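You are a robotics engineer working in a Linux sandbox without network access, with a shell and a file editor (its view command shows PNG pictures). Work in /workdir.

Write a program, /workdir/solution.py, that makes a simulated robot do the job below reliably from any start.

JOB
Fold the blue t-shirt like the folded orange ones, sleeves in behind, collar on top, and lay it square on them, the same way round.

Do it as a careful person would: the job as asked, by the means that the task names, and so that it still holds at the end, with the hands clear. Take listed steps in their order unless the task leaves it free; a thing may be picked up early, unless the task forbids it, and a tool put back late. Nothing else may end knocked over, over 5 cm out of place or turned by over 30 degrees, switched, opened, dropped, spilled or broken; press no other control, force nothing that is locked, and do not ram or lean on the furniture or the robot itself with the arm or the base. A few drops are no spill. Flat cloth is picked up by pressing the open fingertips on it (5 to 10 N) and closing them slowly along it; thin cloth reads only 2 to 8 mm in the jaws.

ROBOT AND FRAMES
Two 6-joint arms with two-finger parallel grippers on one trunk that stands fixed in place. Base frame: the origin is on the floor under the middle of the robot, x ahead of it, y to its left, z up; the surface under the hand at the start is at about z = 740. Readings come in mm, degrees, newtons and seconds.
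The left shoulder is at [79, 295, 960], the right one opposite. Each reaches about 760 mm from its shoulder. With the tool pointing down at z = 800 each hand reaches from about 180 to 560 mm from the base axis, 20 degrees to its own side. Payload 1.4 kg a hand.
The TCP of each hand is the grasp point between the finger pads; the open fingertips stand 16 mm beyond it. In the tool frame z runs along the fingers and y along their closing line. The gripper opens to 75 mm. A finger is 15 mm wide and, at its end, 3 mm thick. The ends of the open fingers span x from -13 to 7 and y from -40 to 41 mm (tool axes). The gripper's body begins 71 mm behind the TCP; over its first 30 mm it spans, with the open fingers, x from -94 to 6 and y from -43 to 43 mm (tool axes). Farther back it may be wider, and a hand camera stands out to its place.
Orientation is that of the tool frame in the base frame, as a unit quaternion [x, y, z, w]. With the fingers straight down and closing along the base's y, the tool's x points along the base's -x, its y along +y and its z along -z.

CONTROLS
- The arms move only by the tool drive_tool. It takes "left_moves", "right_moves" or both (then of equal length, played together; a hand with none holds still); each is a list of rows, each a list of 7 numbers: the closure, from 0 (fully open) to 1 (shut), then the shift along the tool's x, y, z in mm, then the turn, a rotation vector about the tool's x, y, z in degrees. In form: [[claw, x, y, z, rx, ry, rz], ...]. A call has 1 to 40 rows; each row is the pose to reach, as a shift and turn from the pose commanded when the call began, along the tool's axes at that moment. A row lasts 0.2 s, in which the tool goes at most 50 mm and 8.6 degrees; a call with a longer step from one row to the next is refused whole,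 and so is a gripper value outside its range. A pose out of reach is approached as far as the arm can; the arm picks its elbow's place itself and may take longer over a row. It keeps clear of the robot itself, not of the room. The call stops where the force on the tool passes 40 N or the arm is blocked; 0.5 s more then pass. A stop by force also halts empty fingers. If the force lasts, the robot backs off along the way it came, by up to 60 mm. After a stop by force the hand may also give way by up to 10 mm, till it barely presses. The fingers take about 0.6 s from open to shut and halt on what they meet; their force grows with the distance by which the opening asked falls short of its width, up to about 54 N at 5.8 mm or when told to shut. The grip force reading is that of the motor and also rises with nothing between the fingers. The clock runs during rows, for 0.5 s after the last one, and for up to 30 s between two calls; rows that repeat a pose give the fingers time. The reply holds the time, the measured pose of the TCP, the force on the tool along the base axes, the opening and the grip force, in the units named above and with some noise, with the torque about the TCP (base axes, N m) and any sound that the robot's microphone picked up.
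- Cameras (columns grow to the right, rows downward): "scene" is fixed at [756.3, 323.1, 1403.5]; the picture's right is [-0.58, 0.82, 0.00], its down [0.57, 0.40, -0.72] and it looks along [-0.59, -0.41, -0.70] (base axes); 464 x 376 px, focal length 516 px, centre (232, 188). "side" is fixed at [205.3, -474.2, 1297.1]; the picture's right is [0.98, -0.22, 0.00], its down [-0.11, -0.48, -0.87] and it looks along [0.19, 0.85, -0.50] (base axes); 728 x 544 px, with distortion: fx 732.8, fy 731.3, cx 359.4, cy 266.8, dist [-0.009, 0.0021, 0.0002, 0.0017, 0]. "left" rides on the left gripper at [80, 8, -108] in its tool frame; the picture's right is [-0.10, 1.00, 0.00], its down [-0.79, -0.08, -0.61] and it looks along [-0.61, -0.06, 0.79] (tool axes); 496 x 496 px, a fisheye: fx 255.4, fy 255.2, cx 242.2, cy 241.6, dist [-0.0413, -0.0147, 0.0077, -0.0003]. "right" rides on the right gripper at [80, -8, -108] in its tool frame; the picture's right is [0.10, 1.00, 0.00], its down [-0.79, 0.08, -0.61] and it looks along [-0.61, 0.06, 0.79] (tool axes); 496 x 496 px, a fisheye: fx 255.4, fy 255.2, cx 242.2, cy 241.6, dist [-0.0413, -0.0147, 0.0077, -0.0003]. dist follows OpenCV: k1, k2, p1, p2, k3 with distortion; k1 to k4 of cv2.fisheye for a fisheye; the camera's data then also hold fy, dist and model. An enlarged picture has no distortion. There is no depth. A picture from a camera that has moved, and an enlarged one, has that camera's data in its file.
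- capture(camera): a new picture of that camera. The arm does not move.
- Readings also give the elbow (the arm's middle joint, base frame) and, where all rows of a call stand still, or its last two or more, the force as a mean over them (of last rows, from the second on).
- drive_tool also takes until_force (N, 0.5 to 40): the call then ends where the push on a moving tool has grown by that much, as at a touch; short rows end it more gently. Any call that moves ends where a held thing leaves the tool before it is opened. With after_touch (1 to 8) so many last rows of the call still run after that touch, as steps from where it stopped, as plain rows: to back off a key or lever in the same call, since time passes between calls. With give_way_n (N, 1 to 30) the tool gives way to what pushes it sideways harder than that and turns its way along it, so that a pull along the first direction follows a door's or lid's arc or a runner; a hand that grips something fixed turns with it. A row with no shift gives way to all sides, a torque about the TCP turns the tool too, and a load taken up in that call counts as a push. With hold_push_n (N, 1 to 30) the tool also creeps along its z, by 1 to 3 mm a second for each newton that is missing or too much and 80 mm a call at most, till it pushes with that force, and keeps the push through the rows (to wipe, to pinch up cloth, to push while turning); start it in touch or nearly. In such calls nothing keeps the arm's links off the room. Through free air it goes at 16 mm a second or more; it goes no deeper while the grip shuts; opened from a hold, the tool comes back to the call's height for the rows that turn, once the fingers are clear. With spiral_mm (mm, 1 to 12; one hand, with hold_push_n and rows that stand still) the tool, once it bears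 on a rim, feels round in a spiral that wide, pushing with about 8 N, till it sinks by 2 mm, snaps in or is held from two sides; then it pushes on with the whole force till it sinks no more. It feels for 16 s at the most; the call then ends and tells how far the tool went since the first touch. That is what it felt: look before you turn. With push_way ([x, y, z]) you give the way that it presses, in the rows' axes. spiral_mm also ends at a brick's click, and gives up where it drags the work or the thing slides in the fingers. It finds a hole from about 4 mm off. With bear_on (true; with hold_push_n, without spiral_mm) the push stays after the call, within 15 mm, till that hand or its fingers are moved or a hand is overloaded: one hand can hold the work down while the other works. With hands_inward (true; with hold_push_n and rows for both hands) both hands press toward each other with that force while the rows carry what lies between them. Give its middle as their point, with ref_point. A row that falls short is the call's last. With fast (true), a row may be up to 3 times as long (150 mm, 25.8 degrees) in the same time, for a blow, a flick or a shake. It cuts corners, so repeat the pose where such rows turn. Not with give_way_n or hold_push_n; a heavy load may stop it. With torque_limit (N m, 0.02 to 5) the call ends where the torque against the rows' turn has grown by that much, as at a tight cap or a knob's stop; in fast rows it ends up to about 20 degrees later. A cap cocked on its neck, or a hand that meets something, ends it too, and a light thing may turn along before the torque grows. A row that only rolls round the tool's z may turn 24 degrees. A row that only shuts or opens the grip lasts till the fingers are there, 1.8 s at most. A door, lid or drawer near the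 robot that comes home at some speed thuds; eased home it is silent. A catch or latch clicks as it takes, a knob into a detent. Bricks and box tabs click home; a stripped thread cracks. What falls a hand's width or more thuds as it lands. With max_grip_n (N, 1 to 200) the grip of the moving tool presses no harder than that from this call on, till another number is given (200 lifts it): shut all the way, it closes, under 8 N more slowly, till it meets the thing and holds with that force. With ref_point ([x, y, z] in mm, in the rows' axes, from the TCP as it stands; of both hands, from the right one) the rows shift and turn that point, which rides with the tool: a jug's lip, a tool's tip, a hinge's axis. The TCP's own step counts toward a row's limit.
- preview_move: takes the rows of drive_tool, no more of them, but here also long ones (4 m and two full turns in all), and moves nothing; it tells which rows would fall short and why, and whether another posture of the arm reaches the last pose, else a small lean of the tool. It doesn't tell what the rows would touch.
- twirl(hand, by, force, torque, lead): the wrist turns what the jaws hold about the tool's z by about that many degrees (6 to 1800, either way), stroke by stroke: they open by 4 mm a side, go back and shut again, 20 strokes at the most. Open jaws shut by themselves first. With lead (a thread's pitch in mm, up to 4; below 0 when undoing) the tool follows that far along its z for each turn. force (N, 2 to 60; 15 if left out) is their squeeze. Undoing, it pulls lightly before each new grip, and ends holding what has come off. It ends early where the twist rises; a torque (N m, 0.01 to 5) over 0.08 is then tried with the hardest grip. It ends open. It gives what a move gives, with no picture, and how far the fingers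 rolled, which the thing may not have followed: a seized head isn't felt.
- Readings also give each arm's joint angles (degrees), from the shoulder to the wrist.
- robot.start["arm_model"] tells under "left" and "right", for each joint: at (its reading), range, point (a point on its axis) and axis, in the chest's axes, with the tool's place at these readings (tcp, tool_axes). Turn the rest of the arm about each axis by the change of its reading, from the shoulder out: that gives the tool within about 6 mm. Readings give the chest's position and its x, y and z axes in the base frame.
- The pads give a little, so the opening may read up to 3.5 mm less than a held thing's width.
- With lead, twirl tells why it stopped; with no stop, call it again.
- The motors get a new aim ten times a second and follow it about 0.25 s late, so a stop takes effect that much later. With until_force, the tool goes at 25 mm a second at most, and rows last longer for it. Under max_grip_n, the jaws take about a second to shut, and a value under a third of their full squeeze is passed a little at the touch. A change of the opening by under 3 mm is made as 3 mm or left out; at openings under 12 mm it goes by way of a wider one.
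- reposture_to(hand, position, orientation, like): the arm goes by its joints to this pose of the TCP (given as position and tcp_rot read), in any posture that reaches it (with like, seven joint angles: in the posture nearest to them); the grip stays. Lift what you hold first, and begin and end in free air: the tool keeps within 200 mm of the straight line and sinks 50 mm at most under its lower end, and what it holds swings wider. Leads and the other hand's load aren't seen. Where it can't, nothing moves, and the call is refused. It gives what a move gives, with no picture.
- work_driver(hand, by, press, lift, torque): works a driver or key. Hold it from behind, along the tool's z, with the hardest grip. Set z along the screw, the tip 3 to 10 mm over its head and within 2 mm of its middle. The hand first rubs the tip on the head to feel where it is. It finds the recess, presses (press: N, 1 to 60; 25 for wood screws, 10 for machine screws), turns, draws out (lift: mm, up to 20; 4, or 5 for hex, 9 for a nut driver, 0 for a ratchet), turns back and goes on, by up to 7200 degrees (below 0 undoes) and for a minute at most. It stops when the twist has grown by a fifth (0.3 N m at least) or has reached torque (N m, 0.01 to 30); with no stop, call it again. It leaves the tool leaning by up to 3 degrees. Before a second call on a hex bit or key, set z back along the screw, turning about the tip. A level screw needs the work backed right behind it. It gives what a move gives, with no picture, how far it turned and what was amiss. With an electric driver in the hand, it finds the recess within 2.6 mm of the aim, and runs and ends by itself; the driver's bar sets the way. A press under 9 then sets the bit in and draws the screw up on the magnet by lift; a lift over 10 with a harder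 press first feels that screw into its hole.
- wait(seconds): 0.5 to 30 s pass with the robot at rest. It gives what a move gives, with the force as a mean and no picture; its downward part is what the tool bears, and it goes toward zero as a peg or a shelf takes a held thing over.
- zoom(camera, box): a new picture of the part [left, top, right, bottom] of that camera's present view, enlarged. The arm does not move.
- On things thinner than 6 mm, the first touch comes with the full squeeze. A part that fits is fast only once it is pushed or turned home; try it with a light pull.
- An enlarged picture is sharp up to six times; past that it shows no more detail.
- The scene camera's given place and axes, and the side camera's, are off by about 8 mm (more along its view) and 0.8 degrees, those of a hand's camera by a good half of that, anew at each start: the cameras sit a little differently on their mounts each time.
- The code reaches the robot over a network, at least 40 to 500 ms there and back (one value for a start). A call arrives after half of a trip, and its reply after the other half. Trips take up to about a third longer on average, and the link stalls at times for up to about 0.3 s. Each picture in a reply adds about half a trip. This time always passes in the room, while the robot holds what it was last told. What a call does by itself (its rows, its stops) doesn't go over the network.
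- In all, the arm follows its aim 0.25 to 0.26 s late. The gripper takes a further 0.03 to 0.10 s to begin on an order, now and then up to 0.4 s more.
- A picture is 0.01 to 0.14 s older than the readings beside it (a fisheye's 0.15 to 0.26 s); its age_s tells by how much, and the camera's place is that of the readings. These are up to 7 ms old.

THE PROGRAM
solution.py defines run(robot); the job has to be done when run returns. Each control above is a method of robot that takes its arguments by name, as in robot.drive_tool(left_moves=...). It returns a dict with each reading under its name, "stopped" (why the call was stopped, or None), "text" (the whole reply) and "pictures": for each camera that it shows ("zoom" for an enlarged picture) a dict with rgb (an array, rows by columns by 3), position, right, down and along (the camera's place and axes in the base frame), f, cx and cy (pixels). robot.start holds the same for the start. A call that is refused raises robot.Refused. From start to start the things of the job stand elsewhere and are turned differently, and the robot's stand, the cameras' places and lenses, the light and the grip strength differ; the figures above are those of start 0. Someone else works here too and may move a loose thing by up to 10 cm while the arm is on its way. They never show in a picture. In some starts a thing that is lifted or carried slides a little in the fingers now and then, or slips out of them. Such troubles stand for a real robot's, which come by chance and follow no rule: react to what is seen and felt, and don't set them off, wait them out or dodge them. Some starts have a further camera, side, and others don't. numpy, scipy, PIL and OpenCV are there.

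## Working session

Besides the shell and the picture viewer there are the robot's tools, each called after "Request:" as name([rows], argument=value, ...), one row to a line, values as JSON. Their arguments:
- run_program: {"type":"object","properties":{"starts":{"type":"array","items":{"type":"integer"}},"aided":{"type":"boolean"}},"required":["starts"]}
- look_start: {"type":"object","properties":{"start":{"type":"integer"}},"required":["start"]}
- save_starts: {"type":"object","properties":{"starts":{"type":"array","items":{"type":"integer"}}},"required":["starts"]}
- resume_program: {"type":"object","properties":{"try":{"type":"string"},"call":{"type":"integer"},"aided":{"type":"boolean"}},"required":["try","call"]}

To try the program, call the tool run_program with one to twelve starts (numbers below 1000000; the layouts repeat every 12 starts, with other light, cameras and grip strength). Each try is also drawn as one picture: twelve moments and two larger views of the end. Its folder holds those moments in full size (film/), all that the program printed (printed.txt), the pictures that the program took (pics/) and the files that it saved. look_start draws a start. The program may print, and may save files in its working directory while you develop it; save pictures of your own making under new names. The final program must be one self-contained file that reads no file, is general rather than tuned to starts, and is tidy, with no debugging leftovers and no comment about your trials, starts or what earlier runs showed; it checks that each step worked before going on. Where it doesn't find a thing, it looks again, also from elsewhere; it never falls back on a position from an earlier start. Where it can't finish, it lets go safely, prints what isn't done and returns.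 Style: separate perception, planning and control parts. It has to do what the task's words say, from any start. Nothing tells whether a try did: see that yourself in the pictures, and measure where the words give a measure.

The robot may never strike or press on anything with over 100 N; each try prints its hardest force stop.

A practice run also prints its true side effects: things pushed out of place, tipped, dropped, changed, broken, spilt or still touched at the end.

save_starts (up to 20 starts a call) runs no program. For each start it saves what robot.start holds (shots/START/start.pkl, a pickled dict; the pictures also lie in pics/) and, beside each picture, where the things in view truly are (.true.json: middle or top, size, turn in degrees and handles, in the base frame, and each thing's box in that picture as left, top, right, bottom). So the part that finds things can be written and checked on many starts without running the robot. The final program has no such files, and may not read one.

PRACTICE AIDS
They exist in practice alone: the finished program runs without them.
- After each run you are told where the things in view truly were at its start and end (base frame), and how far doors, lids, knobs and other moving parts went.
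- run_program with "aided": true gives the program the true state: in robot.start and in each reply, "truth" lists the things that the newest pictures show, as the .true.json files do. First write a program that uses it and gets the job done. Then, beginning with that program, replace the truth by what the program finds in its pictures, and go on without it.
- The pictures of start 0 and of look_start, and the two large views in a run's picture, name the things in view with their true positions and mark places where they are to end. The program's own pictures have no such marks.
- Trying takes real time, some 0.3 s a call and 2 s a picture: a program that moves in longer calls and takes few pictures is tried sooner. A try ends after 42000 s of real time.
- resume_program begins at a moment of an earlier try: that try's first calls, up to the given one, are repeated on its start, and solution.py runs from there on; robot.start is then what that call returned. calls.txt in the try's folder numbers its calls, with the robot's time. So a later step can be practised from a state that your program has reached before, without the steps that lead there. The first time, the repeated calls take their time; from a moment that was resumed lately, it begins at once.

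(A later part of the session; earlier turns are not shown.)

```bash
cd /workdir; cat src/a_base.py src/b_vision.py
```

```text
"""Fold the blue t-shirt like the orange ones and lay it square on their pile."""
import itertools
from dataclasses import dataclass

import cv2
import numpy as np
from scipy import ndimage
from scipy.optimize import least_squares
from scipy.spatial import cKDTree
from scipy.spatial.transform import Rotation

# Lengths are in mm and angles in degrees, in the base frame, unless said otherwise.
HANDS = ("left", "right")
SIDE = {"left": 1.0, "right": -1.0}
OTHER = {"left": "right", "right": "left"}
TABLE_Z = 740.0


class Failure(Exception):
    """A step of the job could not be done."""


# ======================================================================================
# Geometry and the arm's kinematics
# ======================================================================================

def unit(v):
    v = np.asarray(v, float)
    return v / np.maximum(np.linalg.norm(v, axis=-1, keepdims=True), 1e-9)


def norm(v):
    return np.linalg.norm(v, axis=-1)


def heading(angle):
    return np.array([np.cos(np.radians(angle)), np.sin(np.radians(angle))])


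def bearing(v):
    return np.degrees(np.arctan2(v[1], v[0]))


def wrap(angle, period=360.0):
    return (angle + period / 2) % period - period / 2


def left_of(v):
    return np.stack([-v[..., 1], v[..., 0]], -1)


def at_height(xy, height):
    """The point that lies `height` above the table at xy."""
    return np.array([xy[0], xy[1], TABLE_Z + height])


def rot_x(angle):
    c, s = heading(angle)
    return np.array([[1, 0, 0], [0, c, -s], [0, s, c]])


def rot_y(angle):
    c, s = heading(angle)
    return np.array([[c, 0, s], [0, 1, 0], [-s, 0, c]])


def rot_z(angle):
    c, s = heading(angle)
    return np.array([[c, -s, 0], [s, c, 0], [0, 0, 1]])


def rot_vector(vector):
    return cv2.Rodrigues(np.radians(np.asarray(vector, float)))[0]


def turn_between(first, second):
    """Rotation vector from one orientation to another, in the axes of the first."""
    return Rotation.from_matrix(first.T @ second).as_rotvec(degrees=True)


TOOL_DOWN = np.diag([-1.0, 1.0, -1.0])
UPPER_ARM, FOREARM, FOREARM_RISE, WRIST = 264.0, 245.0, 60.0, 74.0
WRIST_TO_TCP = np.array([44.0, 0.0, 166.3])
JOINT_LOW = np.array([-148.0, -88.0, 2.0, -88.0, 2.0, -118.0])
JOINT_HIGH = np.array([173.0, 118.0, 175.0, 88.0, 178.0, 118.0])
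JOINT_STIFFNESS = np.array([80.0, 80.0, 80.0, 10.0, 10.0, 10.0])  # N m per radian
FINGERTIP = 16.0
OPENING = 75.0


def shoulder(hand):
    return np.array([60.0, 300.0 * SIDE[hand], 960.0])


def tool_axes(yaw, tilt=0.0, roll=0.0):
    """Fingers that lean by `tilt` from straight down toward `yaw`; unrolled, they close level."""
    return rot_z(yaw) @ rot_y(-tilt) @ rot_z(roll) @ TOOL_DOWN


def arm_chain(hand, q):
    """Shoulder, elbow, forearm end, wrist and TCP, and the tool's axes, at joint angles q."""
    axes = rot_z(-SIDE[hand] * q[0])
    points = [shoulder(hand) + axes @ [20.0, 0.0, 0.0]]
    for angle, link in ((q[1], [0, 0, UPPER_ARM]), (q[2] - 90, [FOREARM, 0, FOREARM_RISE]),
                        (q[3] - 90, [0, 0, -WRIST])):
        axes = axes @ rot_y(angle)
        points.append(points[-1] + axes @ link)
    axes = axes @ rot_x(SIDE[hand] * (q[4] - 90)) @ rot_z(SIDE[hand] * q[5]) @ TOOL_DOWN
    return np.array(points + [points[-1] + axes @ WRIST_TO_TCP]), axes


def tool_pose(hand, q):
    points, axes = arm_chain(hand, q)
    return points[-1], axes


def joints_for(hand, position, axes):
    """Joint angles that give this tool pose, or None if the arm is too short."""
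    wrist = position - axes @ WRIST_TO_TCP - shoulder(hand)
    azimuth = bearing(wrist)
    m = rot_z(-azimuth) @ axes @ TOOL_DOWN
    pitch = np.arctan2(m[0, 2], m[2, 2])
    out = np.hypot(wrist[0], wrist[1]) - 20.0 + WRIST * np.sin(pitch)
    up = wrist[2] + WRIST * np.cos(pitch)
    forearm = np.hypot(FOREARM, FOREARM_RISE)
    cosine = (out ** 2 + up ** 2 - UPPER_ARM ** 2 - forearm ** 2) / (2 * UPPER_ARM * forearm)
    if abs(cosine) > 1:
        return None
    bend = np.arccos(cosine)
    lean = np.arctan2(out, up) - np.arctan2(forearm * np.sin(bend), UPPER_ARM + forearm * cosine)
    elbow = bend + np.arctan2(FOREARM_RISE, FOREARM)
    swing, roll = -np.arcsin(np.clip(m[1, 2], -1, 1)), np.arctan2(m[1, 0], m[1, 1])
    q = np.degrees([0.0, lean, elbow, pitch - lean - elbow, SIDE[hand] * swing, SIDE[hand] * roll])
    return wrap(q + [-SIDE[hand] * azimuth, 0, 0, 180, 90, 0])


def joint_margin(q):
    """How many degrees the posture keeps from the joints' ends and from a stretched elbow."""
    if q is None:
        return -90.0
    return min((q - JOINT_LOW).min(), (JOINT_HIGH - q).min(), q[2] - 24.0)


def bent_joints(hand, q, offsets):
    """Where the links stand when the motors read q: off by `offsets` and sagging a little."""
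    points, _ = arm_chain(hand, q)
    out = (points - shoulder(hand))[:, :2] @ heading(-SIDE[hand] * q[0])
    wrist_load = out[3:].mean()
    sag = [0.0, 0.5e-3 * (out[1] + 2 * wrist_load - 3 * out[0]),
           0.7e-3 * (wrist_load - out[1]), 2.0e-3 * (wrist_load - out[2]), 0.0, 0.0]
    return q + offsets + sag


def yielding(hand, q, force):
    """By how much the soft joints must be overdriven to push with `force` (N) at the fingertips."""
    points, axes = arm_chain(hand, q)
    tip = points[-1] + FINGERTIP * axes[:, 2]
    pitch_axis = rot_z(-SIDE[hand] * q[0])[:, 1]
    swing_axis = SIDE[hand] * np.cross(pitch_axis, unit(points[2] - points[3]))
    pivots = [shoulder(hand), points[0], points[1], points[2], points[3], points[3]]
    joint_axes = [[0, 0, -SIDE[hand]], pitch_axis, pitch_axis, pitch_axis, swing_axis, -SIDE[hand] * axes[:, 2]]
    torque = (np.cross(tip - pivots, force) * joint_axes).sum(1) / 1000.0
    return np.degrees(torque / JOINT_STIFFNESS)


# ======================================================================================
# Perception: cameras, colours and the calibration of the arms on the table's edges
# ======================================================================================

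class Picture:
    """A picture of a hand's camera with its lens and the joint readings at which it was taken."""

    def __init__(self, hand, data, joints):
        self.hand, self.joints = hand, joints
        self.rgb = np.asarray(data["rgb"])
        self.centre = np.array([data["cx"], data["cy"]])
        self.focal = np.array([data["f"], data.get("fy", data["f"])])
        self.fisheye = np.asarray(data["dist"]) if data.get("model") == "fisheye" else None
        self.position = self.axes = None
        self.colour = cv2.GaussianBlur(self.rgb.astype(np.float32), (0, 0), 0.8) + 2.0
        logs = np.log(self.colour)
        self.red_green = logs[..., 0] - logs[..., 1]
        self.green_blue = logs[..., 1] - logs[..., 2]
        self.brightness = self.colour.mean(2)

    def _stretch(self, angle):
        return 1 + sum(k * angle ** (2 * i + 2) for i, k in enumerate(self.fisheye))

    def camera_rays(self, pixels):
        xy = (np.asarray(pixels, float) + 0.5 - self.centre) / self.focal
        if self.fisheye is None:
            return unit(np.concatenate([xy, np.ones_like(xy[..., :1])], -1))
        radius = angle = norm(xy)[..., None]
        for _ in range(6):
            angle = radius / self._stretch(angle)
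        return np.concatenate([unit(xy) * np.sin(angle), np.cos(angle)], -1)

    def rays(self, pixels):
        return self.camera_rays(pixels) @ self.axes.T

    def project(self, points):
        """Pixels of these points; far outside the picture for points behind the lens."""
        local = (np.asarray(points, float) - self.position) @ self.axes
        angle = np.minimum(np.arctan2(norm(local[..., :2]), local[..., 2]), 1.4)[..., None]
        radius = np.tan(angle) if self.fisheye is None else angle * self._stretch(angle)
        return unit(local[..., :2]) * radius * self.focal + self.centre - 0.5

    def on_plane(self, pixels, z):
        rays = self.rays(pixels)
        reach = (z - self.position[2]) / np.minimum(rays[..., 2:], -1e-3)
        return (self.position + rays * reach)[..., :2]

    def blue(self):
        return (self.red_green + self.green_blue < -0.42) & (self.red_green < -0.2)

    def orange(self):
        return (self.red_green > 0.55) & (self.brightness > 35)

    def yellow(self):
        return (self.green_blue > 0.75) & (self.red_green > -0.05) & (self.red_green < 0.45)

    def robot(self):
        grey = (abs(self.red_green) < 0.16) & (abs(self.green_blue) < 0.14)
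        return (grey & (self.brightness < 105)) | (self.brightness < 16)

    def table(self):
        """The largest smooth patch of the table's colour."""
        beige = ((self.green_blue > 0.13) & (self.green_blue < 0.5) & (self.red_green > -0.08)
                 & (self.red_green < 0.22) & (self.brightness > 85))
        core = largest_patch(shrink(beige, 4))
        if core.sum() < 1500:
            return np.zeros_like(core)
        logs = np.log(self.colour)
        slope = np.sqrt((cv2.Sobel(logs, -1, 1, 0) ** 2 + cv2.Sobel(logs, -1, 0, 1) ** 2).sum(2)) / 8
        alike = ((abs(self.red_green - np.median(self.red_green[core])) < 0.07)
                 & (abs(self.green_blue - np.median(self.green_blue[core])) < 0.11)
                 & (self.brightness > 0.6 * np.median(self.brightness[core])) & (slope < 0.035))
        return largest_patch(grow(shrink(alike, 2), 2))


def disc(radius):
    return cv2.getStructuringElement(cv2.MORPH_ELLIPSE, (2 * radius + 1, 2 * radius + 1))


def grow(mask, radius):
    return cv2.dilate(mask.astype(np.uint8), disc(radius)) > 0


def shrink(mask, radius):
    return cv2.erode(mask.astype(np.uint8), disc(radius)) > 0


def largest_patch(mask):
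    count, labels, stats, _ = cv2.connectedComponentsWithStats(mask.astype(np.uint8), connectivity=4)
    if count < 2:
        return np.zeros(mask.shape, bool)
    return labels == 1 + np.argmax(stats[1:, cv2.CC_STAT_AREA])


def outer_contour(mask):
    """The longest outer contour of a mask as (column, row) pairs; empty if there is none."""
    contours, _ = cv2.findContours(mask.astype(np.uint8), cv2.RETR_EXTERNAL, cv2.CHAIN_APPROX_NONE)
    return max(contours, key=len)[:, 0].astype(float) if contours else np.zeros((0, 2))


def sample(image, pixels):
    """Values of an image at fractional (column, row) pixels, given as a two-dimensional array."""
    return cv2.remap(image.astype(np.float32), pixels.astype(np.float32), None, cv2.INTER_LINEAR)


def table_edge_rays(picture):
    """Rays, in the camera's axes, to the places where the table top meets the room."""
    outline = outer_contour(picture.table())
    if len(outline) < 50:
        return np.zeros((0, 3))
    outline = ndimage.gaussian_filter1d(outline, 3, axis=0, mode="wrap")
    outward = left_of(unit(np.roll(outline, -3, 0) - np.roll(outline, 3, 0)))[::5]
    steps = np.arange(-4, 8.01, 0.25)
    probes = outline[::5, None] + outward[:, None] * steps[:, None]
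    profile = sample(picture.colour, probes)
    change = norm(profile[:, 4:] - profile[:, :-4])
    best = change.argmax(1)
    edge = probes[np.arange(len(best)), best + 2]
    in_front = grow(shrink(picture.robot(), 1), 7) | grow(shrink(picture.blue() | picture.orange(), 2), 14)
    size = np.array(picture.rgb.shape[1::-1])
    good = ((change.max(1) > 5) & (best > 2) & (best < 40) & (sample(in_front, edge[None])[0] == 0)
            & (edge.min(1) > 6) & ((size - edge).min(1) > 7))
    return picture.camera_rays(edge[good])


@dataclass
class Rectangle:
    """A level rectangle: `length` runs along `angle`, `width` across it."""
    centre: np.ndarray
    angle: float
    length: float
    width: float

    @property
    def along(self):
        return heading(self.angle)

    def point(self, along, across):
        return self.centre + along * self.along + across * left_of(self.along)

    def local(self, points):
        return (np.asarray(points)[..., :2] - self.centre) @ np.stack([self.along, left_of(self.along)], 1)

    def corners(self):
        return np.array([self.point(i * self.length / 2, j * self.width / 2)
                         for i, j in ((-1, -1), (1, -1), (1, 1), (-1, 1))])

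    def outside(self, points):
        """How far points lie outside the rectangle; negative inside."""
        over = abs(self.local(points)) - [self.length / 2, self.width / 2]
        return norm(np.maximum(over, 0)) + np.minimum(over.max(-1), 0)

    @classmethod
    def around(cls, points):
        centre, (length, width), angle = cv2.minAreaRect(np.asarray(points, np.float32))
        return cls(np.array(centre, float), angle, length, width)


class Calibration:
    """Each arm's joint offsets and camera seat, fitted so that all pictures agree on the table."""

    SPREAD = np.array([1.0, 0.5, 0.5, 2.5, 2.5, 2.5, 2.5, 2.5, 2.5, 0.35, 0.35, 0.35])

    def __init__(self, start):
        self.errors = {hand: np.zeros(12) for hand in HANDS}
        self.table = None
        self.sightings = []
        self.mounts = {}
        for hand in HANDS:
            data = start["pictures"][hand]
            axes = Rotation.from_quat(start[hand + "_tcp_rot"]).as_matrix()
            lens = Rotation.from_matrix(np.stack([data["right"], data["down"], data["along"]], 1))
            self.mounts[hand] = (axes.T @ (data["position"] - np.array(start[hand + "_position"])),
                                 axes.T @ lens.as_matrix())

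    def true_pose(self, hand, readings):
        return tool_pose(hand, bent_joints(hand, readings, self.errors[hand][:6]))

    def readings_for(self, hand, joints):
        """The motor readings at which the links truly stand at these joint angles."""
        return 2 * joints - bent_joints(hand, joints, self.errors[hand][:6])

    def camera_pose(self, hand, readings, errors=None):
        errors = self.errors[hand] if errors is None else errors
        position, axes = tool_pose(hand, bent_joints(hand, readings, errors[:6]))
        seat, lens = self.mounts[hand]
        return position + axes @ (seat + errors[6:9]), axes @ lens @ rot_vector(errors[9:])

    def locate(self, picture):
        picture.position, picture.axes = self.camera_pose(picture.hand, picture.joints)
        return picture

    def fit(self, pictures):
        """Fit anew with these pictures added; returns the share of edge points that agree."""
        self.sightings += [(p.hand, p.joints, table_edge_rays(p)) for p in pictures]
        table = self.table or self._rough_table(pictures)
        spread = np.tile(self.SPREAD, 2)
        x = np.r_[table.centre, table.angle, table.length, table.width, *self.errors.values()]
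        for tolerance in (1.0,) if self.table else (20.0, 6.0, 2.0, 1.0):
            def residuals(x):
                miss = self._misses(x) / tolerance
                return np.r_[0.4 * np.sign(miss) * np.sqrt(np.log1p(miss ** 2)), x[5:] / spread]
            x = least_squares(residuals, x, x_scale=np.r_[10, 10, 1, 10, 10, spread], max_nfev=10).x
        self.table = Rectangle(x[:2], *x[2:5])
        self.errors = {"left": x[5:17], "right": x[17:]}
        return np.mean(abs(self._misses(x)) < 2.0)

    def _rough_table(self, pictures):
        grid = Grid((-900, -1400), (1500, 1400), 10.0)
        votes = sum(grid.warp(self.locate(p), p.table(), TABLE_Z) for p in pictures)
        outline = outer_contour(largest_patch(shrink(votes > 1.5, 2)))
        if len(outline) < 50:
            raise Failure("the table was not found")
        return Rectangle.around(grid.to_world(outline))

    def _misses(self, x):
        """By how many pixels each edge point misses the table's outline under the guess x."""
        corners = np.c_[Rectangle(x[:2], *x[2:5]).corners(), np.full(4, TABLE_Z)]
        misses = []
        for hand, joints, rays in self.sightings:
            position, axes = self.camera_pose(hand, joints, x[5:17] if hand == "left" else x[17:])
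            towards = corners - position
            normals = unit(np.cross(np.roll(towards, -1, 0), towards))
            misses.append(255.0 * (rays @ (normals @ axes).T).min(1))
        return np.concatenate(misses)


class Grid:
    """A map of the table from above: columns run along x, rows along y."""

    def __init__(self, low, high, cell):
        self.low, self.cell = np.array(low, float), cell
        columns, rows = np.ceil((np.array(high) - self.low) / cell).astype(int)
        self.shape = (rows, columns)
        self.points = self.to_world(np.stack(np.meshgrid(np.arange(columns), np.arange(rows)), -1))

    def to_world(self, cells):
        return self.low + self.cell * np.asarray(cells, float)

    def to_cells(self, points):
        return (np.asarray(points, float) - self.low) / self.cell

    def pixels(self, picture, z):
        return picture.project(np.dstack([self.points, np.full(self.shape, z)]))

    def warp(self, picture, image, z):
        return sample(image, self.pixels(picture, z))
```

```bash
cd /workdir; cat src/c_survey.py src/d_plan.py src/e_control.py
```

```text
# ======================================================================================
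# Perception: the shirt and the pile, seen from above
# ======================================================================================

CELL = 2.5
CLOTH_Z = TABLE_Z + 5.0


def resample(loop, step):
    """Points at even steps along a closed outline."""
    loop = np.vstack([loop, loop[:1]])
    length = np.r_[0.0, np.cumsum(norm(np.diff(loop, axis=0)))]
    places = np.linspace(0, length[-1], max(int(length[-1] / step), 8), endpoint=False)
    return np.stack([np.interp(places, length, loop[:, k]) for k in range(2)], 1)


def polygon_area(loop):
    return 0.5 * (left_of(loop) * np.roll(loop, -1, 0)).sum()


@dataclass
class Corner:
    """A place where the cloth's outline juts out."""
    tip: np.ndarray
    inward: np.ndarray
    sharpness: float


class Survey:
    """What several pictures together show of the blue shirt lying on the table."""

    def __init__(self, pictures, table):
        self.pictures = pictures
        corners = table.corners()
        self.grid = grid = Grid(np.maximum(corners.min(0) - 60, [-100, -1000]),
                                np.minimum(corners.max(0) + 60, [1100, 1000]), CELL)
        blue, bare, yellow = np.zeros((3, *grid.shape))
        for picture in pictures:
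            pixels = grid.pixels(picture, CLOTH_Z)
            cloth = picture.blue()
            printed = grow(picture.yellow(), 1) & grow(cloth, 12)
            cloth = cv2.morphologyEx((cloth | printed).astype(np.uint8), cv2.MORPH_CLOSE, disc(1)) > 0
            hidden = grow(shrink(picture.robot() & ~cloth, 2), 4)
            blue += sample(cloth, pixels) > 0.5
            bare += sample(~cloth & ~hidden, pixels) > 0.5
            yellow += sample(printed, pixels) > 0.5
        mask = (blue > 0) & (bare == 0) & (table.outside(grid.points) < 50)
        self.mask = ndimage.binary_fill_holes(largest_patch(grow(shrink(mask, 1), 1)))
        self.print = self.mask & (yellow > 0)
        self.unseen = blue + bare == 0
        self.area = self.mask.sum() * CELL ** 2
        self.found = self.area > 8000
        if self.found:
            outline = grid.to_world(outer_contour(self.mask))
            outline = resample(ndimage.gaussian_filter1d(outline, 1.0, axis=0, mode="wrap"), 4.0)
            self.outline = outline if polygon_area(outline) > 0 else outline[::-1]
            self.centre = grid.points[self.mask].mean(0)

    def corners(self, span=10):
        ahead = unit(np.roll(self.outline, -span, 0) - self.outline)
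        behind = unit(self.outline - np.roll(self.outline, span, 0))
        turn = np.degrees(np.arctan2((left_of(behind) * ahead).sum(1), (behind * ahead).sum(1)))
        peaks = (turn > 30) & (turn == ndimage.maximum_filter1d(turn, 2 * span - 3, mode="wrap"))
        return [Corner(self.outline[i], unit(ahead[i] - behind[i]), turn[i]) for i in np.nonzero(peaks)[0]]


# ======================================================================================
# Planning: where the arms can be
# ======================================================================================

SHELF_FRONT, SHELF_SIDE, SHELF_BOTTOM, SHELF_TOP = 140.0, 440.0, 850.0, 920.0
HAND_BALLS = np.array([[0, 0, 0, 25], [-5, 0, -45, 45], [-44, 0, -85, 62], [-44, 0, -135, 42],
                       [30, 0, -108, 15], [85, 0, -110, 22]], float)


def arm_balls(hand, q):
    """Centres and radii of balls that wrap the arm."""
    points, axes = arm_chain(hand, q)
    motor = points[3] + 50 * np.cross(rot_z(-SIDE[hand] * q[0])[:, 1], unit(points[2] - points[3]))
    links = np.vstack([np.linspace(points[1], points[2], 5), points[3], motor])
    return (np.vstack([links, points[4] + HAND_BALLS[:, :3] @ axes.T]),
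            np.r_[np.full(len(links), 45.0), HAND_BALLS[:, 3]])


def shelf_gap(hand, q):
    centres, radii = arm_balls(hand, q)
    over = np.stack([centres[:, 0] - SHELF_FRONT, abs(centres[:, 1]) - SHELF_SIDE,
                     np.maximum(centres[:, 2] - SHELF_TOP, SHELF_BOTTOM - centres[:, 2])], 1)
    return (norm(np.maximum(over, 0)) - radii).min()


def arms_gap(postures):
    (left, left_radii), (right, right_radii) = (arm_balls(hand, postures[hand]) for hand in HANDS)
    return (norm(left[:, None] - right) - left_radii[:, None] - right_radii).min()


@dataclass
class Pinch:
    """How a hand stands to pinch the cloth at `place`."""
    hand: str
    place: np.ndarray
    yaw: float
    tilt: float
    joints: np.ndarray

    @property
    def axes(self):
        return tool_axes(self.yaw, self.tilt)

    def tcp(self, height):
        return at_height(self.place, height) - FINGERTIP * self.axes[:, 2]


def pinches_at(hand, place, closing):
    """The ways for this hand to stand at `place` with its jaws closing along the angle `closing`."""
    found = []
    for yaw in (closing - 90, closing + 90):
        for tilt in range(0, 46, 5):
            pinch = Pinch(hand, place, wrap(yaw), tilt, None)
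            pinch.joints = joints_for(hand, pinch.tcp(0), pinch.axes)
            if joint_margin(pinch.joints) >= 6 and shelf_gap(hand, pinch.joints) > 5:
                found.append(pinch)
                break
    return found


# ======================================================================================
# Control: paths, moves and pictures
# ======================================================================================

ROW_SHIFT, ROW_TURN, MAX_ROWS = 47.0, 8.0, 40


def leaned(hand, position, axes, lean):
    """The tool's axes, tipped by `lean` away from the shoulder."""
    azimuth = bearing(position - shoulder(hand))
    axes = rot_z(azimuth) @ rot_y(-lean) @ rot_z(-azimuth) @ axes
    for _ in range(3):
        joints = joints_for(hand, position, axes)
        if joints is None or abs(joints[5]) <= 111.0:
            break
        axes = axes @ rot_z(SIDE[hand] * (joints[5] - np.clip(joints[5], -110.0, 110.0)))
    return axes


def needed_lean(hand, position, axes, margin=5.0):
    """The least lean with which the arm gets there, or None."""
    for lean in np.arange(0.0, 135.0, 2.0):
        if joint_margin(joints_for(hand, position, leaned(hand, position, axes, lean))) >= margin:
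            return lean
    return None


def blend(first, second, share):
    """The pose part of the way between two (position, axes) poses."""
    return (first[0] + share * (second[0] - first[0]),
            first[1] @ rot_vector(share * turn_between(first[1], second[1])))


def in_rows(tracks, pace):
    """Thins out finely spaced poses to rows that keep to the drive's limits, times `pace`."""
    steps = np.max([[max(norm(b[0] - a[0]) / (ROW_SHIFT * pace),
                         norm(turn_between(a[1], b[1])) / (ROW_TURN * max(pace, 1.0)))
                     for a, b in zip(track, track[1:])] for track in tracks.values()], axis=0)
    clock = np.r_[0.0, np.cumsum(steps + 1e-9)]
    places = np.interp(np.linspace(0, clock[-1], int(clock[-1]) + 2)[1:], clock, np.arange(len(clock)))
    before = np.minimum(places.astype(int), len(steps) - 1)
    return {hand: [blend(track[i], track[i + 1], place - i) for i, place in zip(before, places)]
            for hand, track in tracks.items()}


class Arms:
    """Moves both hands to true poses; moves are queued, and played together by `go`."""

    def __init__(self, robot, calibration):
        self.robot, self.calibration = robot, calibration
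        self.reply = robot.start
        self.aim = {hand: self.read_pose(hand) for hand in HANDS}
        self.closure = {hand: 0.0 for hand in HANDS}
        self.push = {hand: 0.0 for hand in HANDS}
        self.rows = {hand: [] for hand in HANDS}
        self.goal, self.wish = {}, {}
        self.take_bearings()

    # ---- readings

    def read_pose(self, hand):
        return (np.array(self.reply[hand + "_position"], float),
                Rotation.from_quat(self.reply[hand + "_tcp_rot"]).as_matrix())

    def read_joints(self, hand):
        return np.delete(np.array(self.reply[hand + "_joint angles"], float), 2)

    def pose(self, hand):
        return self.calibration.true_pose(hand, self.read_joints(hand))

    def opening(self, hand):
        return self.reply[hand + "_grip_width"]

    def planned(self, hand):
        """The true pose at which the queued moves end."""
        if self.rows[hand]:
            return self.rows[hand][-1][:2]
        return self.goal[hand]

    def take_bearings(self):
        """Go on from where the hands truly are."""
        self.goal = {hand: self.pose(hand) for hand in HANDS}
        self.wish = {hand: self.goal[hand][1] for hand in HANDS}

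    def picture(self, hand, box=None):
        if box is None:
            data = self.robot.capture(camera=hand)["pictures"][hand]
        else:
            data = self.robot.zoom(camera=hand, box=[int(v) for v in box])["pictures"]["zoom"]
        return self.calibration.locate(Picture(hand, data, self.read_joints(hand)))

    # ---- queueing

    def _queue(self, poses):
        count = max(len(track) for track in poses.values())
        for hand in HANDS:
            track = poses.get(hand) or [self.planned(hand)] * count
            self.rows[hand] += [(*pose, self.closure[hand], self.push[hand]) for pose in track]

    def move(self, places, axes=None, pace=1.0):
        """Straight to `places`, turning to `axes`; a tool leans outward where its reach needs it."""
        goals = {hand: (np.asarray(place, float), (axes or {}).get(hand, self.wish[hand]))
                 for hand, place in places.items()}
        starts = {hand: (self.planned(hand)[0], self.wish[hand]) for hand in goals}
        count = int(max(max(norm(goals[h][0] - starts[h][0]) / 30, norm(turn_between(starts[h][1], goals[h][1])) / 8)
                        for h in goals)) + 1
        tracks = {}
        for hand, goal in goals.items():
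            track = [self.planned(hand)]
            for share in np.arange(1, count + 1) / count:
                position, wish = blend(starts[hand], goal, share)
                lean = needed_lean(hand, position, wish)
                if lean is None:
                    raise Failure(f"the {hand} hand cannot reach {np.round(position)}")
                track.append((position, leaned(hand, position, wish, lean)))
            tracks[hand] = track
        self._queue(in_rows(tracks, pace))
        self.wish.update({hand: goal[1] for hand, goal in goals.items()})

    def shift(self, hands, by, pace=1.0):
        self.move({hand: self.planned(hand)[0] + by for hand in hands}, pace=pace)

    def swing(self, postures, pace=1.0):
        """To these joint angles, all joints turning evenly."""
        tracks = {}
        for hand, goal in postures.items():
            start = joints_for(hand, *self.planned(hand))
            tracks[hand] = [tool_pose(hand, q) for q in np.linspace(start, goal, 25)]
            self.wish[hand] = tracks[hand][-1][1]
        self._queue(in_rows(tracks, pace))

    def pause(self, rows):
        self._queue({hand: [self.planned(hand)] * rows for hand in HANDS})

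    def set_opening(self, hands, width):
        """The jaws go to this width during the moves that are queued next."""
        for hand in hands:
            self.closure[hand] = float(np.clip(1 - width / OPENING, 0, 1))

    # ---- playing

    def _command(self, hand, position, axes, push):
        joints = joints_for(hand, position, axes)
        if joints is None:
            raise Failure(f"the {hand} hand cannot reach {np.round(position)}")
        return tool_pose(hand, self.calibration.readings_for(hand, joints) + yielding(hand, joints, [0, 0, -push]))

    def go(self, **options):
        """Plays the queued moves; returns why they were stopped, or None."""
        rows, self.rows = self.rows, {hand: [] for hand in HANDS}
        for first in range(0, len(rows["left"]), MAX_ROWS):
            moves, aims, long_rows = {}, {}, False
            for hand in HANDS:
                origin, frame = aims[hand] = self.aim[hand]
                moves[hand + "_moves"] = []
                for position, axes, closure, push in rows[hand][first:first + MAX_ROWS]:
                    position, axes = self._command(hand, position, axes, push)
                    long_rows |= norm(position - aims[hand][0]) > 49.5 or norm(turn_between(aims[hand][1], axes)) > 8.5
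                    aims[hand] = position, axes
                    moves[hand + "_moves"].append([closure, *map(float, frame.T @ (position - origin)),
                                                   *map(float, turn_between(frame, axes))])
            self.reply = self.robot.drive_tool(**moves, **options, **({"fast": True} if long_rows else {}))
            self.aim.update(aims)
            if self.reply["stopped"]:
                self.aim = {hand: self.read_pose(hand) for hand in HANDS}
                self.take_bearings()
                return self.reply["stopped"]
            self.goal = {hand: rows[hand][first:first + MAX_ROWS][-1][:2] for hand in HANDS}
        return None
```

```bash
cd /workdir; cat dev/exp2.py dev/dbg.py dev/exp1.py dev/build.py
```

```text
from dbg import *
from sol import *
from exp1 import calibrate,mine,CAL
NAMES=['H0','H1','S0','S1']
def look(A,C,robot,c,tag):
    Q={h:np.array([-SIDE[h]*bearing(np.r_[c,0]-shoulder(h))*.8,-12,76,85,90,0]) for h in HANDS}
    for h in HANDS: Q[h][0]=min(Q[h][0],32)
    A.swing(Q,pace=2);A.pause(2);A.go()
    S=Survey([A.picture(h) for h in HANDS],C.table);b=blue(robot.truth)
    own=[mine(C,p)[:2] for p in b['own_corners']]
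    draw(S,f'top_{tag}.png',[(p,n,(0,255,255)) for p,n in zip(own,NAMES)]+[(mine(C,b['neck']),'N',(0,255,255))]+[(k.tip,'',(0,0,255)) for k in S.corners()])
    log('LOOK',tag,'area',int(S.area),'open',b['lies_open'],b['own_corners'],b['neck'])
    return S,own
def options(h,k,depth=32):
    out=[]
    for dev in(0,-20,20,-40,40,-65,65,90):
        for p in pinches_at(h,k.tip+depth*k.inward,bearing(k.inward)+90+dev): out.append((abs(dev)/60+p.tilt/60+abs(p.joints[5])/200,p))
    return sorted(out,key=lambda o:o[0])[:4]
def pair(a,b):
    best=None
    for l,r in((a,b),(b,a)):
        if r.tip[1]-l.tip[1]>60: continue
        for c1,p1 in options('left',l):
            for c2,p2 in options('right',r):
                if arms_gap({'left':p1.joints,'right':p2.joints})>10 and(best is None or c1+c2<best[0]): best=(c1+c2,{'left':p1,'right':p2})
def grab(A,P,force,nclose):
    A.set_opening(P,75)
    A.move({h:p.tcp(90) for h,p in P.items()},{h:p.axes for h,p in P.items()},pace=2);A.pause(1);A.go()
    A.move({h:p.tcp(0) for h,p in P.items()})
    for h in P:A.push[h]=force
    A.pause(2)
    for i,w in enumerate(np.linspace(75,0,nclose+1)[1:]):
        for h in P:A.push[h]=force+.4*(i+1)/nclose*3
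        A.set_opening(P,w);A.pause(1)
    for h in P:A.push[h]=force
    A.pause(1);A.go()
    log('GRAB',*[(h,p.place,p.yaw,p.tilt,'tip err',A.pose(h)[0]+FINGERTIP*A.pose(h)[1][:,2]-at_height(p.place,0),A.opening(h)) for h,p in P.items()])
    for h in P:A.push[h]=0
def run(robot):
    robot=Spy(robot);st=start_no();v=[0,1,2,3,6,7,9,10,11,12,13,14].index(st)
    shake=['none','vert','fore','snap'][v%4];force,nclose=[(7,5),(10,3),(7,9)][v//4];log('VAR',shake,force,nclose)
    C,A=calibrate(robot)
    for xy,yaw in(([400,430],10),([620,400],5)):
        p=pinches_at('left',np.array(xy,float),yaw+90)[0]
        if C.table.outside(p.place)>-60: continue
        A.move({'left':p.tcp(60)},{'left':p.axes},pace=2);A.move({'left':p.tcp(0)});A.pause(2);A.go()
        for f in(4,8,14,0):
            A.push['left']=f;A.pause(4);A.go();log('PRESS',f,A.pose('left')[0]-p.tcp(0))
        A.shift(['left'],[0,0,100])
    c=mine(C,blue(robot.truth)['centre'])[:2]
    for it in range(4):
        S,own=look(A,C,robot,c,it);K=S.corners()
        if it==3: break
        lab={}
        for n,p in zip(NAMES,own):
            k=min(K,key=lambda k:norm(k.tip-p))
            if norm(k.tip-p)<35: lab[n]=k
        C2=[(lab[a],lab[b]) for a,b in(('S0','S1'),('H0','H1')) if a in lab and b in lab and norm(lab[a].tip-lab[b].tip)>200]
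        C2+=sorted(itertools.combinations(K,2),key=lambda ab:-norm(ab[0].tip-ab[1].tip))
        for a,b in C2:
            P=pair(a,b)
            if P: break
        log('PAIR',[n for n in lab if lab[n] is a or lab[n] is b],list(lab))
        grab(A,P,force,nclose)
        d=P['left'].place-P['right'].place;S_=norm(d);turn=90-bearing(d);yc=100
        ax={h:tool_axes(np.clip(P[h].yaw+turn,-90,90)) for h in HANDS}
        at=lambda x,z,s:{h:np.array([x,yc+SIDE[h]*s/2,z]) for h in HANDS}
        A.shift(HANDS,[0,0,100],pace=1.3);A.move(at(500,1280,S_),ax,pace=2)
        for _ in range(6):
            S_+=80;A.move(at(500,1280,S_));A.pause(1);A.go();gap=norm(A.pose('left')[0]-A.pose('right')[0]);log('STRETCH',int(S_),int(gap))
            if S_-gap>30 or S_>680 or min(A.opening(h) for h in HANDS)<1: break
        S_=gap-5
        for _ in range(3):
            if shake=='vert': A.move(at(500,1410,S_-20),pace=3);A.move(at(500,1280,S_-20),pace=3)
            if shake=='fore': A.move(at(630,1280,S_-20),pace=3);A.move(at(500,1280,S_-20),pace=3)
            if shake=='snap': A.move(at(500,1200,max(S_-200,200)),pace=3);A.move(at(500,1300,S_+10),pace=3)
        A.move(at(660,1260,S_+15),pace=1.5);A.go();gap=norm(A.pose('left')[0]-A.pose('right')[0])
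        log('HANG',int(gap),A.pose('left')[0],A.pose('right')[0],blue(robot.truth)['own_corners'],blue(robot.truth)['neck'])
        A.move(at(680,1150,S_),pace=1.5);A.move(at(300,790,S_),pace=1.3);A.set_opening(HANDS,75);A.pause(3);A.shift(HANDS,[0,0,120],pace=2)
        c=np.array([480,yc])
"""development wrapper: logs every call and saves pictures"""
import sys,os,time,pickle,traceback
sys.path.insert(0,'/workdir/dev')
import numpy as np
np.set_printoptions(precision=1,suppress=True,linewidth=200)
LOG=None
def log(*a):
    global LOG
    if LOG is None: LOG=open('log.txt','a')
    print(*a,file=LOG,flush=True)
def start_no(): return int(os.getcwd().split('start')[-1].split('_')[0])
def blue(truth):
    for t in truth or []:
        if t['name'].startswith('blue'): return t
class Spy:
    def __init__(s,robot):
        s.r=robot;s.start=robot.start;s.Refused=robot.Refused;s.n=0;s.last=robot.start;s.truth=robot.start.get('truth');s.t0=time.time();s.tag=''
    def __getattr__(s,name):
        def call(**kw):
            t=time.time();r=getattr(s.r,name)(**kw);s.n+=1
            if blue(r.get('truth')): s.truth=r['truth']
            if name in('capture','zoom'):
                pic=dict(r['pictures']['zoom' if name=='zoom' else kw['camera']])
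                pickle.dump({'pic':pic,'cam':kw['camera'],'read':{k:v for k,v in s.last.items() if k not in('pictures','arm_model')},'truth':r.get('truth')},open(f"shot_{s.n:03d}_{kw['camera']}{'_z' if name=='zoom' else ''}.pkl",'wb'))
                log(f"#{s.n} {name} {kw['camera']} real={time.time()-t:.0f}")
            else:
                if 'time_s' in r: s.last=r
                pickle.dump((s.n,name,kw,{k:v for k,v in r.items() if k!='pictures'}),open('calls.pkl','ab'))
                n=max([len(v) for k,v in kw.items() if k.endswith('_moves')]+[0])
                log(f"#{s.n} {name} t={r.get('time_s')} real={time.time()-t:.0f}/{time.time()-s.t0:.0f} rows={n}",{k:v for k,v in kw.items() if not k.endswith('_moves')} or '',
                    *[f"{h[0].upper()} {np.round(r[h+'_position']).astype(int).tolist()} F{np.round(r[h+'_force']).astype(int).tolist()} w{r[h+'_grip_width']}" for h in('left','right') if h+'_position' in r],r.get('stopped') or '')
                extra=[l for l in r['text'].split('\n') if l and not l.startswith(('left_','right_','time_s','chest','left joints','right joints','truth'))]
                if extra: log('    TEXT',' | '.join(extra)[:400])
            return r
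        return call
def draw(S,name,marks=(),polys=(),half=380):
    """top view mosaic: robot at the bottom, its left on the left"""
    import cv2,sol
    c=S.centre if S.found else np.array([450,50.]);g=sol.Grid(c-half,c+half,1.5);best=np.full(g.shape,-1e9);im=np.zeros((*g.shape,3),np.float32)
    for p in S.pictures:
        px=g.pixels(p,sol.CLOTH_Z);ok=sol.sample(~sol.grow(sol.shrink(p.robot(),2),4),px)>.9
        w=np.where(ok,-sol.norm(g.points-p.position[:2])*(1 if p.fisheye is not None else .5),-1e8);u=w>best;im[u]=sol.sample(p.rgb,px)[u];best[u]=w[u]
    im=np.clip(im*1.25,0,255).astype(np.uint8)[...,::-1].copy()
    T=lambda P:(g.shape[0]-1-g.to_cells(P)[...,::-1]).astype(np.int32)
    im=im.transpose(1,0,2)[::-1,::-1].copy()
    if S.found: cv2.polylines(im,[T(S.outline)],True,(255,255,255),1)
    for P in polys: cv2.polylines(im,[T(np.asarray(P))],True,(0,0,255),1)
    for p,t,col in marks:
        q=tuple(map(int,T(np.asarray(p)[:2])));cv2.circle(im,q,4,col,-1);cv2.putText(im,t,(q[0]+5,q[1]-3),0,.5,col,1)
    if name: cv2.imwrite(name,im)
    return im
from dbg import *
from sol import *
CAL=[[25,-15,80,85,90,0],[5,-10,85,80,70,35],[10,30,60,72,90,-35],[-10,15,95,55,110,0],[35,5,85,78,100,20],[25,-15,80,85,90,0]]
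def calibrate(robot):
    C=Calibration(robot.start);A=Arms(robot,C);P=[]
    for q in CAL:
        A.swing({h:np.array(q,float) for h in HANDS},pace=1.5);A.pause(3);A.go()
        P+=[A.picture(h) for h in HANDS]
    log('fit',C.fit(P),C.table,C.errors);A.take_bearings()
    pickle.dump(C,open('cal.pkl','wb'))
    return C,A
def mine(C,p):
    return rot_z((C.errors['right'][0]-C.errors['left'][0])/2)@np.array(p,float)
def pinch_axes(h,p,yaw):
    for tilt in range(0,46,3):
        if joint_margin(joints_for(h,p,tool_axes(yaw,tilt)))>=6: return tool_axes(yaw,tilt)
def pinch(A,h,xy,yaw,width,mode):
    p=at_height(xy,FINGERTIP);R=pinch_axes(h,p,yaw)
    tip=at_height(xy,0)-FINGERTIP*R[:,2]
    A.set_opening([h],width)
    A.move({h:tip+[0,0,110]},{h:R},pace=1.5)
    A.move({h:tip+[0,0,12]})
    if mode=='push':
        A.go();A.pause(5)
        for w in np.linspace(width,0,6)[1:]: A.set_opening([h],w);A.pause(1)
        A.pause(1);A.go([h],hold_push_n=7)
    else:
        A.move({h:tip-[0,0,mode]},pace=.3);A.pause(1);A.go()
        for w in np.linspace(width,0,6)[1:]: A.set_opening([h],w);A.pause(1)
        A.pause(1);A.go()
    log('pinch',h,'tip height',(A.pose(h)[0]+FINGERTIP*A.pose(h)[1][:,2])-at_height(xy,0),'w',A.opening(h))
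def show(robot,tag):
    b=blue(robot.truth);log(tag,b['own_corners'],'neck',b['neck'],b['lies_open'])
def run(robot):
    robot=Spy(robot);st=start_no()
    C,A=calibrate(robot)
    width,mode={0:(75,'push'),1:(40,'push'),3:(40,6),7:(75,6),9:(25,'push'),10:(50,12),11:(50,3),2:(55,'push')}[st%12]
    b=blue(robot.truth);c=mine(C,b['centre'])[:2];tip=mine(C,b['own_corners'][3])[:2]
    xy=tip+25*unit(c-tip);yaw=bearing(np.r_[xy,0]-shoulder('left'))
    pinch(A,'left',xy,yaw,width,mode)
    A.shift(['left'],[0,0,100]);A.move({'left':[450,60,1480]},pace=1.5);A.pause(3);A.go()
    A.picture('right');A.picture('left');show(robot,'hang')
    top=A.pose('left')[0];low=min(blue(robot.truth)['own_corners'],key=lambda p:p[2]);L=top[2]-low[2];log('top',top,'L',L)
    L=min(L,700);A.move({'left':[420,-90,740+L-30]},pace=1.5);A.move({'left':[430,L-180,800]},{'left':tool_axes(20)});A.go()
    A.picture('right');show(robot,'laid')
    own=[mine(C,p)[:2] for p in blue(robot.truth)['own_corners']];g=A.pose('left')[0][:2]
    far=max(own,key=lambda p:norm(p-g));xy=far+25*unit(g-far)
    pinch(A,'right',xy,bearing(np.r_[xy,0]-shoulder('right')),width,mode)
    A.shift(HANDS,[0,0,60]);S=L-30
    A.move({'left':[560,S/2+60,1200],'right':[560,-S/2+60,1200]},pace=1.5);A.pause(2);A.go()
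    A.picture('right');robot.capture(camera='scene');show(robot,'stretched')
    A.move({'left':[640,S/2+80,1000],'right':[640,-S/2+80,1000]})
    A.move({'left':[300,S/2+80,790],'right':[300,-S/2+80,790]});A.set_opening(HANDS,75);A.pause(3);A.shift(HANDS,[0,0,150]);
    A.swing({h:np.array(CAL[0],float) for h in HANDS},pace=1.5);A.go()
    A.picture('left');A.picture('right');show(robot,'end');robot.wait(seconds=1);robot.wait(seconds=1)
    A.picture('left',[120,0,380,200])
import glob,sys
src=''.join(open(f).read() for f in sorted(glob.glob('/workdir/src/*.py')))
open('/workdir/dev/sol.py','w').write(src)
```

Request:
run_program(starts=[0,1,2,3,6,7,9,10,11,12,13,14], aided=true)

```text
start 0: the program ran to its end; ended at 88 s after 54 calls; force stops 2, the hardest at 53 N; side effects: none; picture: runs/006_start0/film.png
truly, at the start (base frame, mm): blue t-shirt middle [490.0, 77.0, 766.0], its own corners (two of the hem, then the upper outer ends) [[435.0, 53.0, 746.0], [461.0, 101.0, 742.0], [500.0, 44.0, 741.0], [486.0, 223.0, 747.0]], the middle of its top edge [529.0, 116.0, 742.0], 20% lying open; folded orange t-shirt middle [560.0, -316.0, 771.0], turned -92.0 degrees; folded orange t-shirt middle [557.0, -315.0, 750.0], turned -95.0 degrees
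truly, at the end (base frame, mm): blue t-shirt middle [323.0, 56.0, 756.0], its own corners (two of the hem, then the upper outer ends) [[436.0, -14.0, 742.0], [353.0, -36.0, 742.0], [394.0, -61.0, 741.0], [273.0, 322.0, 754.0]], the middle of its top edge [423.0, 115.0, 750.0], 35% lying open

start 1: the program ran to its end; ended at 116 s after 55 calls; force stops 2, the hardest at 89 N; side effects: none; picture: runs/006_start1/film.png
truly, at the start (base frame, mm): blue t-shirt middle [498.0, 130.0, 766.0], its own corners (two of the hem, then the upper outer ends) [[442.0, 109.0, 746.0], [471.0, 155.0, 742.0], [507.0, 96.0, 741.0], [504.0, 276.0, 747.0]], the middle of its top edge [540.0, 166.0, 742.0], 20% lying open; folded orange t-shirt middle [450.0, -377.0, 771.0], turned -80.0 degrees; folded orange t-shirt middle [450.0, -367.0, 750.0], turned -83.0 degrees
truly, at the end (base frame, mm): blue t-shirt middle [352.0, 27.0, 750.0], its own corners (two of the hem, then the upper outer ends) [[517.0, 67.0, 742.0], [404.0, -128.0, 742.0], [451.0, -150.0, 741.0], [251.0, 285.0, 741.0]], the middle of its top edge [425.0, 122.0, 747.0], 44% lying open

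start 2: the program ran to its end; ended at 88 s after 54 calls; force stops 1, the hardest at 41 N; side effects: none; picture: runs/006_start2/film.png
truly, at the start (base frame, mm): blue t-shirt middle [445.0, -49.0, 766.0], its own corners (two of the hem, then the upper outer ends) [[386.0, -50.0, 746.0], [428.0, -17.0, 742.0], [442.0, -84.0, 741.0], [498.0, 87.0, 747.0]], the middle of its top edge [497.0, -29.0, 742.0], 20% lying open; folded orange t-shirt middle [494.0, -412.0, 771.0], turned -107.0 degrees; folded orange t-shirt middle [492.0, -409.0, 750.0], turned -110.0 degrees
truly, at the end (base frame, mm): blue t-shirt middle [377.0, 57.0, 747.0], its own corners (two of the hem, then the upper outer ends) [[627.0, 195.0, 742.0], [551.0, -119.0, 742.0], [290.0, -110.0, 749.0], [267.0, 322.0, 754.0]], the middle of its top edge [358.0, 61.0, 752.0], 68% lying open

start 3: the program ran to its end; ended at 110 s after 55 calls; force stops 0; side effects: none; picture: runs/006_start3/film.png
truly, at the start (base frame, mm): blue t-shirt middle [553.0, 35.0, 766.0], its own corners (two of the hem, then the upper outer ends) [[507.0, -4.0, 746.0], [518.0, 49.0, 742.0], [572.0, 6.0, 741.0], [508.0, 174.0, 747.0]], the middle of its top edge [580.0, 83.0, 742.0], 20% lying open; folded orange t-shirt middle [443.0, -321.0, 771.0], turned -93.0 degrees; folded orange t-shirt middle [441.0, -320.0, 750.0], turned -96.0 degrees
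truly, at the end (base frame, mm): blue t-shirt middle [337.0, 168.0, 750.0], its own corners (two of the hem, then the upper outer ends) [[492.0, 349.0, 747.0], [522.0, 60.0, 744.0], [333.0, -92.0, 742.0], [297.0, 388.0, 750.0]], the middle of its top edge [367.0, 154.0, 746.0], 55% lying open; folded orange t-shirt middle [443.0, -321.0, 771.0], turned -93.0 degrees

start 6: the program ran to its end; ended at 71 s after 46 calls; force stops 1, the hardest at 58 N; side effects: none; picture: runs/006_start6/film.png
truly, at the start (base frame, mm): blue t-shirt middle [551.0, -87.0, 766.0], its own corners (two of the hem, then the upper outer ends) [[498.0, -113.0, 746.0], [521.0, -65.0, 742.0], [563.0, -120.0, 741.0], [541.0, 59.0, 747.0]], the middle of its top edge [589.0, -46.0, 742.0], 20% lying open
truly, at the end (base frame, mm): blue t-shirt middle [322.0, 90.0, 751.0], its own corners (two of the hem, then the upper outer ends) [[501.0, 50.0, 742.0], [282.0, -155.0, 758.0], [311.0, -116.0, 757.0], [302.0, 398.0, 741.0]], the middle of its top edge [377.0, 145.0, 746.0], 42% lying open

start 7: the program ran to its end; ended at 103 s after 52 calls; force stops 2, the hardest at 76 N; side effects: none; picture: runs/006_start7/film.png
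truly, at the start (base frame, mm): blue t-shirt middle [427.0, 49.0, 766.0], its own corners (two of the hem, then the upper outer ends) [[373.0, 24.0, 746.0], [397.0, 72.0, 742.0], [438.0, 16.0, 741.0], [419.0, 195.0, 747.0]], the middle of its top edge [465.0, 89.0, 742.0], 20% lying open; folded orange t-shirt middle [416.0, -426.0, 771.0], turned -103.0 degrees; folded orange t-shirt middle [415.0, -426.0, 750.0], turned -106.0 degrees
truly, at the end (base frame, mm): blue t-shirt middle [322.0, 73.0, 763.0], its own corners (two of the hem, then the upper outer ends) [[362.0, 113.0, 742.0], [344.0, -21.0, 742.0], [369.0, -6.0, 742.0], [302.0, 247.0, 746.0]], the middle of its top edge [440.0, 71.0, 742.0], 29% lying open

start 9: the program ran to its end; ended at 91 s after 56 calls; force stops 1, the hardest at 40 N; side effects: none; picture: runs/006_start9/film.png
truly, at the start (base frame, mm): blue t-shirt middle [520.0, 70.0, 766.0], its own corners (two of the hem, then the upper outer ends) [[461.0, 64.0, 746.0], [500.0, 101.0, 742.0], [520.0, 35.0, 741.0], [562.0, 210.0, 747.0]], the middle of its top edge [570.0, 95.0, 742.0], 20% lying open; folded orange t-shirt middle [512.0, -353.0, 771.0], turned -114.0 degrees; folded orange t-shirt middle [511.0, -345.0, 750.0], turned -116.0 degrees
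truly, at the end (base frame, mm): blue t-shirt middle [380.0, 102.0, 745.0], its own corners (two of the hem, then the upper outer ends) [[609.0, 279.0, 742.0], [608.0, -65.0, 742.0], [302.0, -157.0, 749.0], [279.0, 371.0, 762.0]], the middle of its top edge [362.0, 111.0, 746.0], 74% lying open

start 10: the program ran to its end; ended at 125 s after 56 calls; force stops 0; side effects: none; picture: runs/006_start10/film.png
truly, at the start (base frame, mm): blue t-shirt middle [499.0, 90.0, 766.0], its own corners (two of the hem, then the upper outer ends) [[454.0, 50.0, 746.0], [464.0, 103.0, 742.0], [519.0, 61.0, 741.0], [452.0, 228.0, 747.0]], the middle of its top edge [525.0, 139.0, 742.0], 20% lying open; folded orange t-shirt middle [469.0, -330.0, 771.0], turned -65.0 degrees; folded orange t-shirt middle [466.0, -327.0, 750.0], turned -68.0 degrees
truly, at the end (base frame, mm): blue t-shirt middle [338.0, 55.0, 753.0], its own corners (two of the hem, then the upper outer ends) [[504.0, 19.0, 742.0], [312.0, -105.0, 761.0], [318.0, -157.0, 746.0], [295.0, 353.0, 752.0]], the middle of its top edge [368.0, 91.0, 769.0], 38% lying open

start 11: the program ran to its end; ended at 115 s after 54 calls; force stops 1, the hardest at 72 N; side effects: none; picture: runs/006_start11/film.png
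truly, at the start (base frame, mm): blue t-shirt middle [500.0, 82.0, 766.0], its own corners (two of the hem, then the upper outer ends) [[446.0, 57.0, 746.0], [470.0, 105.0, 742.0], [511.0, 49.0, 741.0], [493.0, 228.0, 747.0]], the middle of its top edge [539.0, 122.0, 742.0], 20% lying open; folded orange t-shirt middle [569.0, -292.0, 771.0], turned -111.0 degrees; folded orange t-shirt middle [568.0, -286.0, 750.0], turned -114.0 degrees
truly, at the end (base frame, mm): blue t-shirt middle [356.0, 124.0, 753.0], its own corners (two of the hem, then the upper outer ends) [[457.0, 180.0, 746.0], [528.0, 70.0, 746.0], [308.0, -138.0, 742.0], [289.0, 305.0, 756.0]], the middle of its top edge [446.0, 100.0, 752.0], 42% lying open

start 12: the program ran to its end; ended at 94 s after 54 calls; force stops 1, the hardest at 40 N; side effects: none; picture: runs/006_start12/film.png
truly, at the start (base frame, mm): blue t-shirt middle [490.0, 77.0, 766.0], its own corners (two of the hem, then the upper outer ends) [[435.0, 53.0, 746.0], [461.0, 100.0, 742.0], [500.0, 44.0, 741.0], [487.0, 223.0, 747.0]], the middle of its top edge [529.0, 116.0, 742.0], 20% lying open
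truly, at the end (base frame, mm): blue t-shirt middle [397.0, 77.0, 746.0], its own corners (two of the hem, then the upper outer ends) [[639.0, 224.0, 742.0], [616.0, -110.0, 752.0], [301.0, -120.0, 745.0], [282.0, 349.0, 750.0]], the middle of its top edge [369.0, 92.0, 746.0], 73% lying open

start 13: the program ran to its end; ended at 107 s after 57 calls; force stops 0; side effects: none; picture: runs/006_start13/film.png
truly, at the start (base frame, mm): blue t-shirt middle [498.0, 130.0, 766.0], its own corners (two of the hem, then the upper outer ends) [[442.0, 109.0, 746.0], [471.0, 155.0, 742.0], [507.0, 96.0, 741.0], [504.0, 276.0, 747.0]], the middle of its top edge [540.0, 166.0, 742.0], 20% lying open; folded orange t-shirt middle [450.0, -377.0, 771.0], turned -80.0 degrees; folded orange t-shirt middle [450.0, -367.0, 750.0], turned -83.0 degrees
truly, at the end (base frame, mm): blue t-shirt middle [344.0, 57.0, 751.0], its own corners (two of the hem, then the upper outer ends) [[528.0, 55.0, 744.0], [339.0, -121.0, 755.0], [313.0, -181.0, 747.0], [286.0, 336.0, 761.0]], the middle of its top edge [370.0, 84.0, 764.0], 47% lying open

start 14: the program ran to its end; ended at 106 s after 54 calls; force stops 0; side effects: none; picture: runs/006_start14/film.png
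truly, at the start (base frame, mm): blue t-shirt middle [445.0, -49.0, 766.0], its own corners (two of the hem, then the upper outer ends) [[386.0, -50.0, 746.0], [428.0, -17.0, 742.0], [442.0, -84.0, 741.0], [498.0, 87.0, 747.0]], the middle of its top edge [497.0, -29.0, 742.0], 20% lying open; folded orange t-shirt middle [494.0, -412.0, 771.0], turned -107.0 degrees; folded orange t-shirt middle [492.0, -409.0, 750.0], turned -110.0 degrees
truly, at the end (base frame, mm): blue t-shirt middle [327.0, 121.0, 761.0], its own corners (two of the hem, then the upper outer ends) [[323.0, 251.0, 764.0], [544.0, 201.0, 742.0], [338.0, -51.0, 761.0], [303.0, 273.0, 803.0]], the middle of its top edge [345.0, 31.0, 748.0], 38% lying open
```

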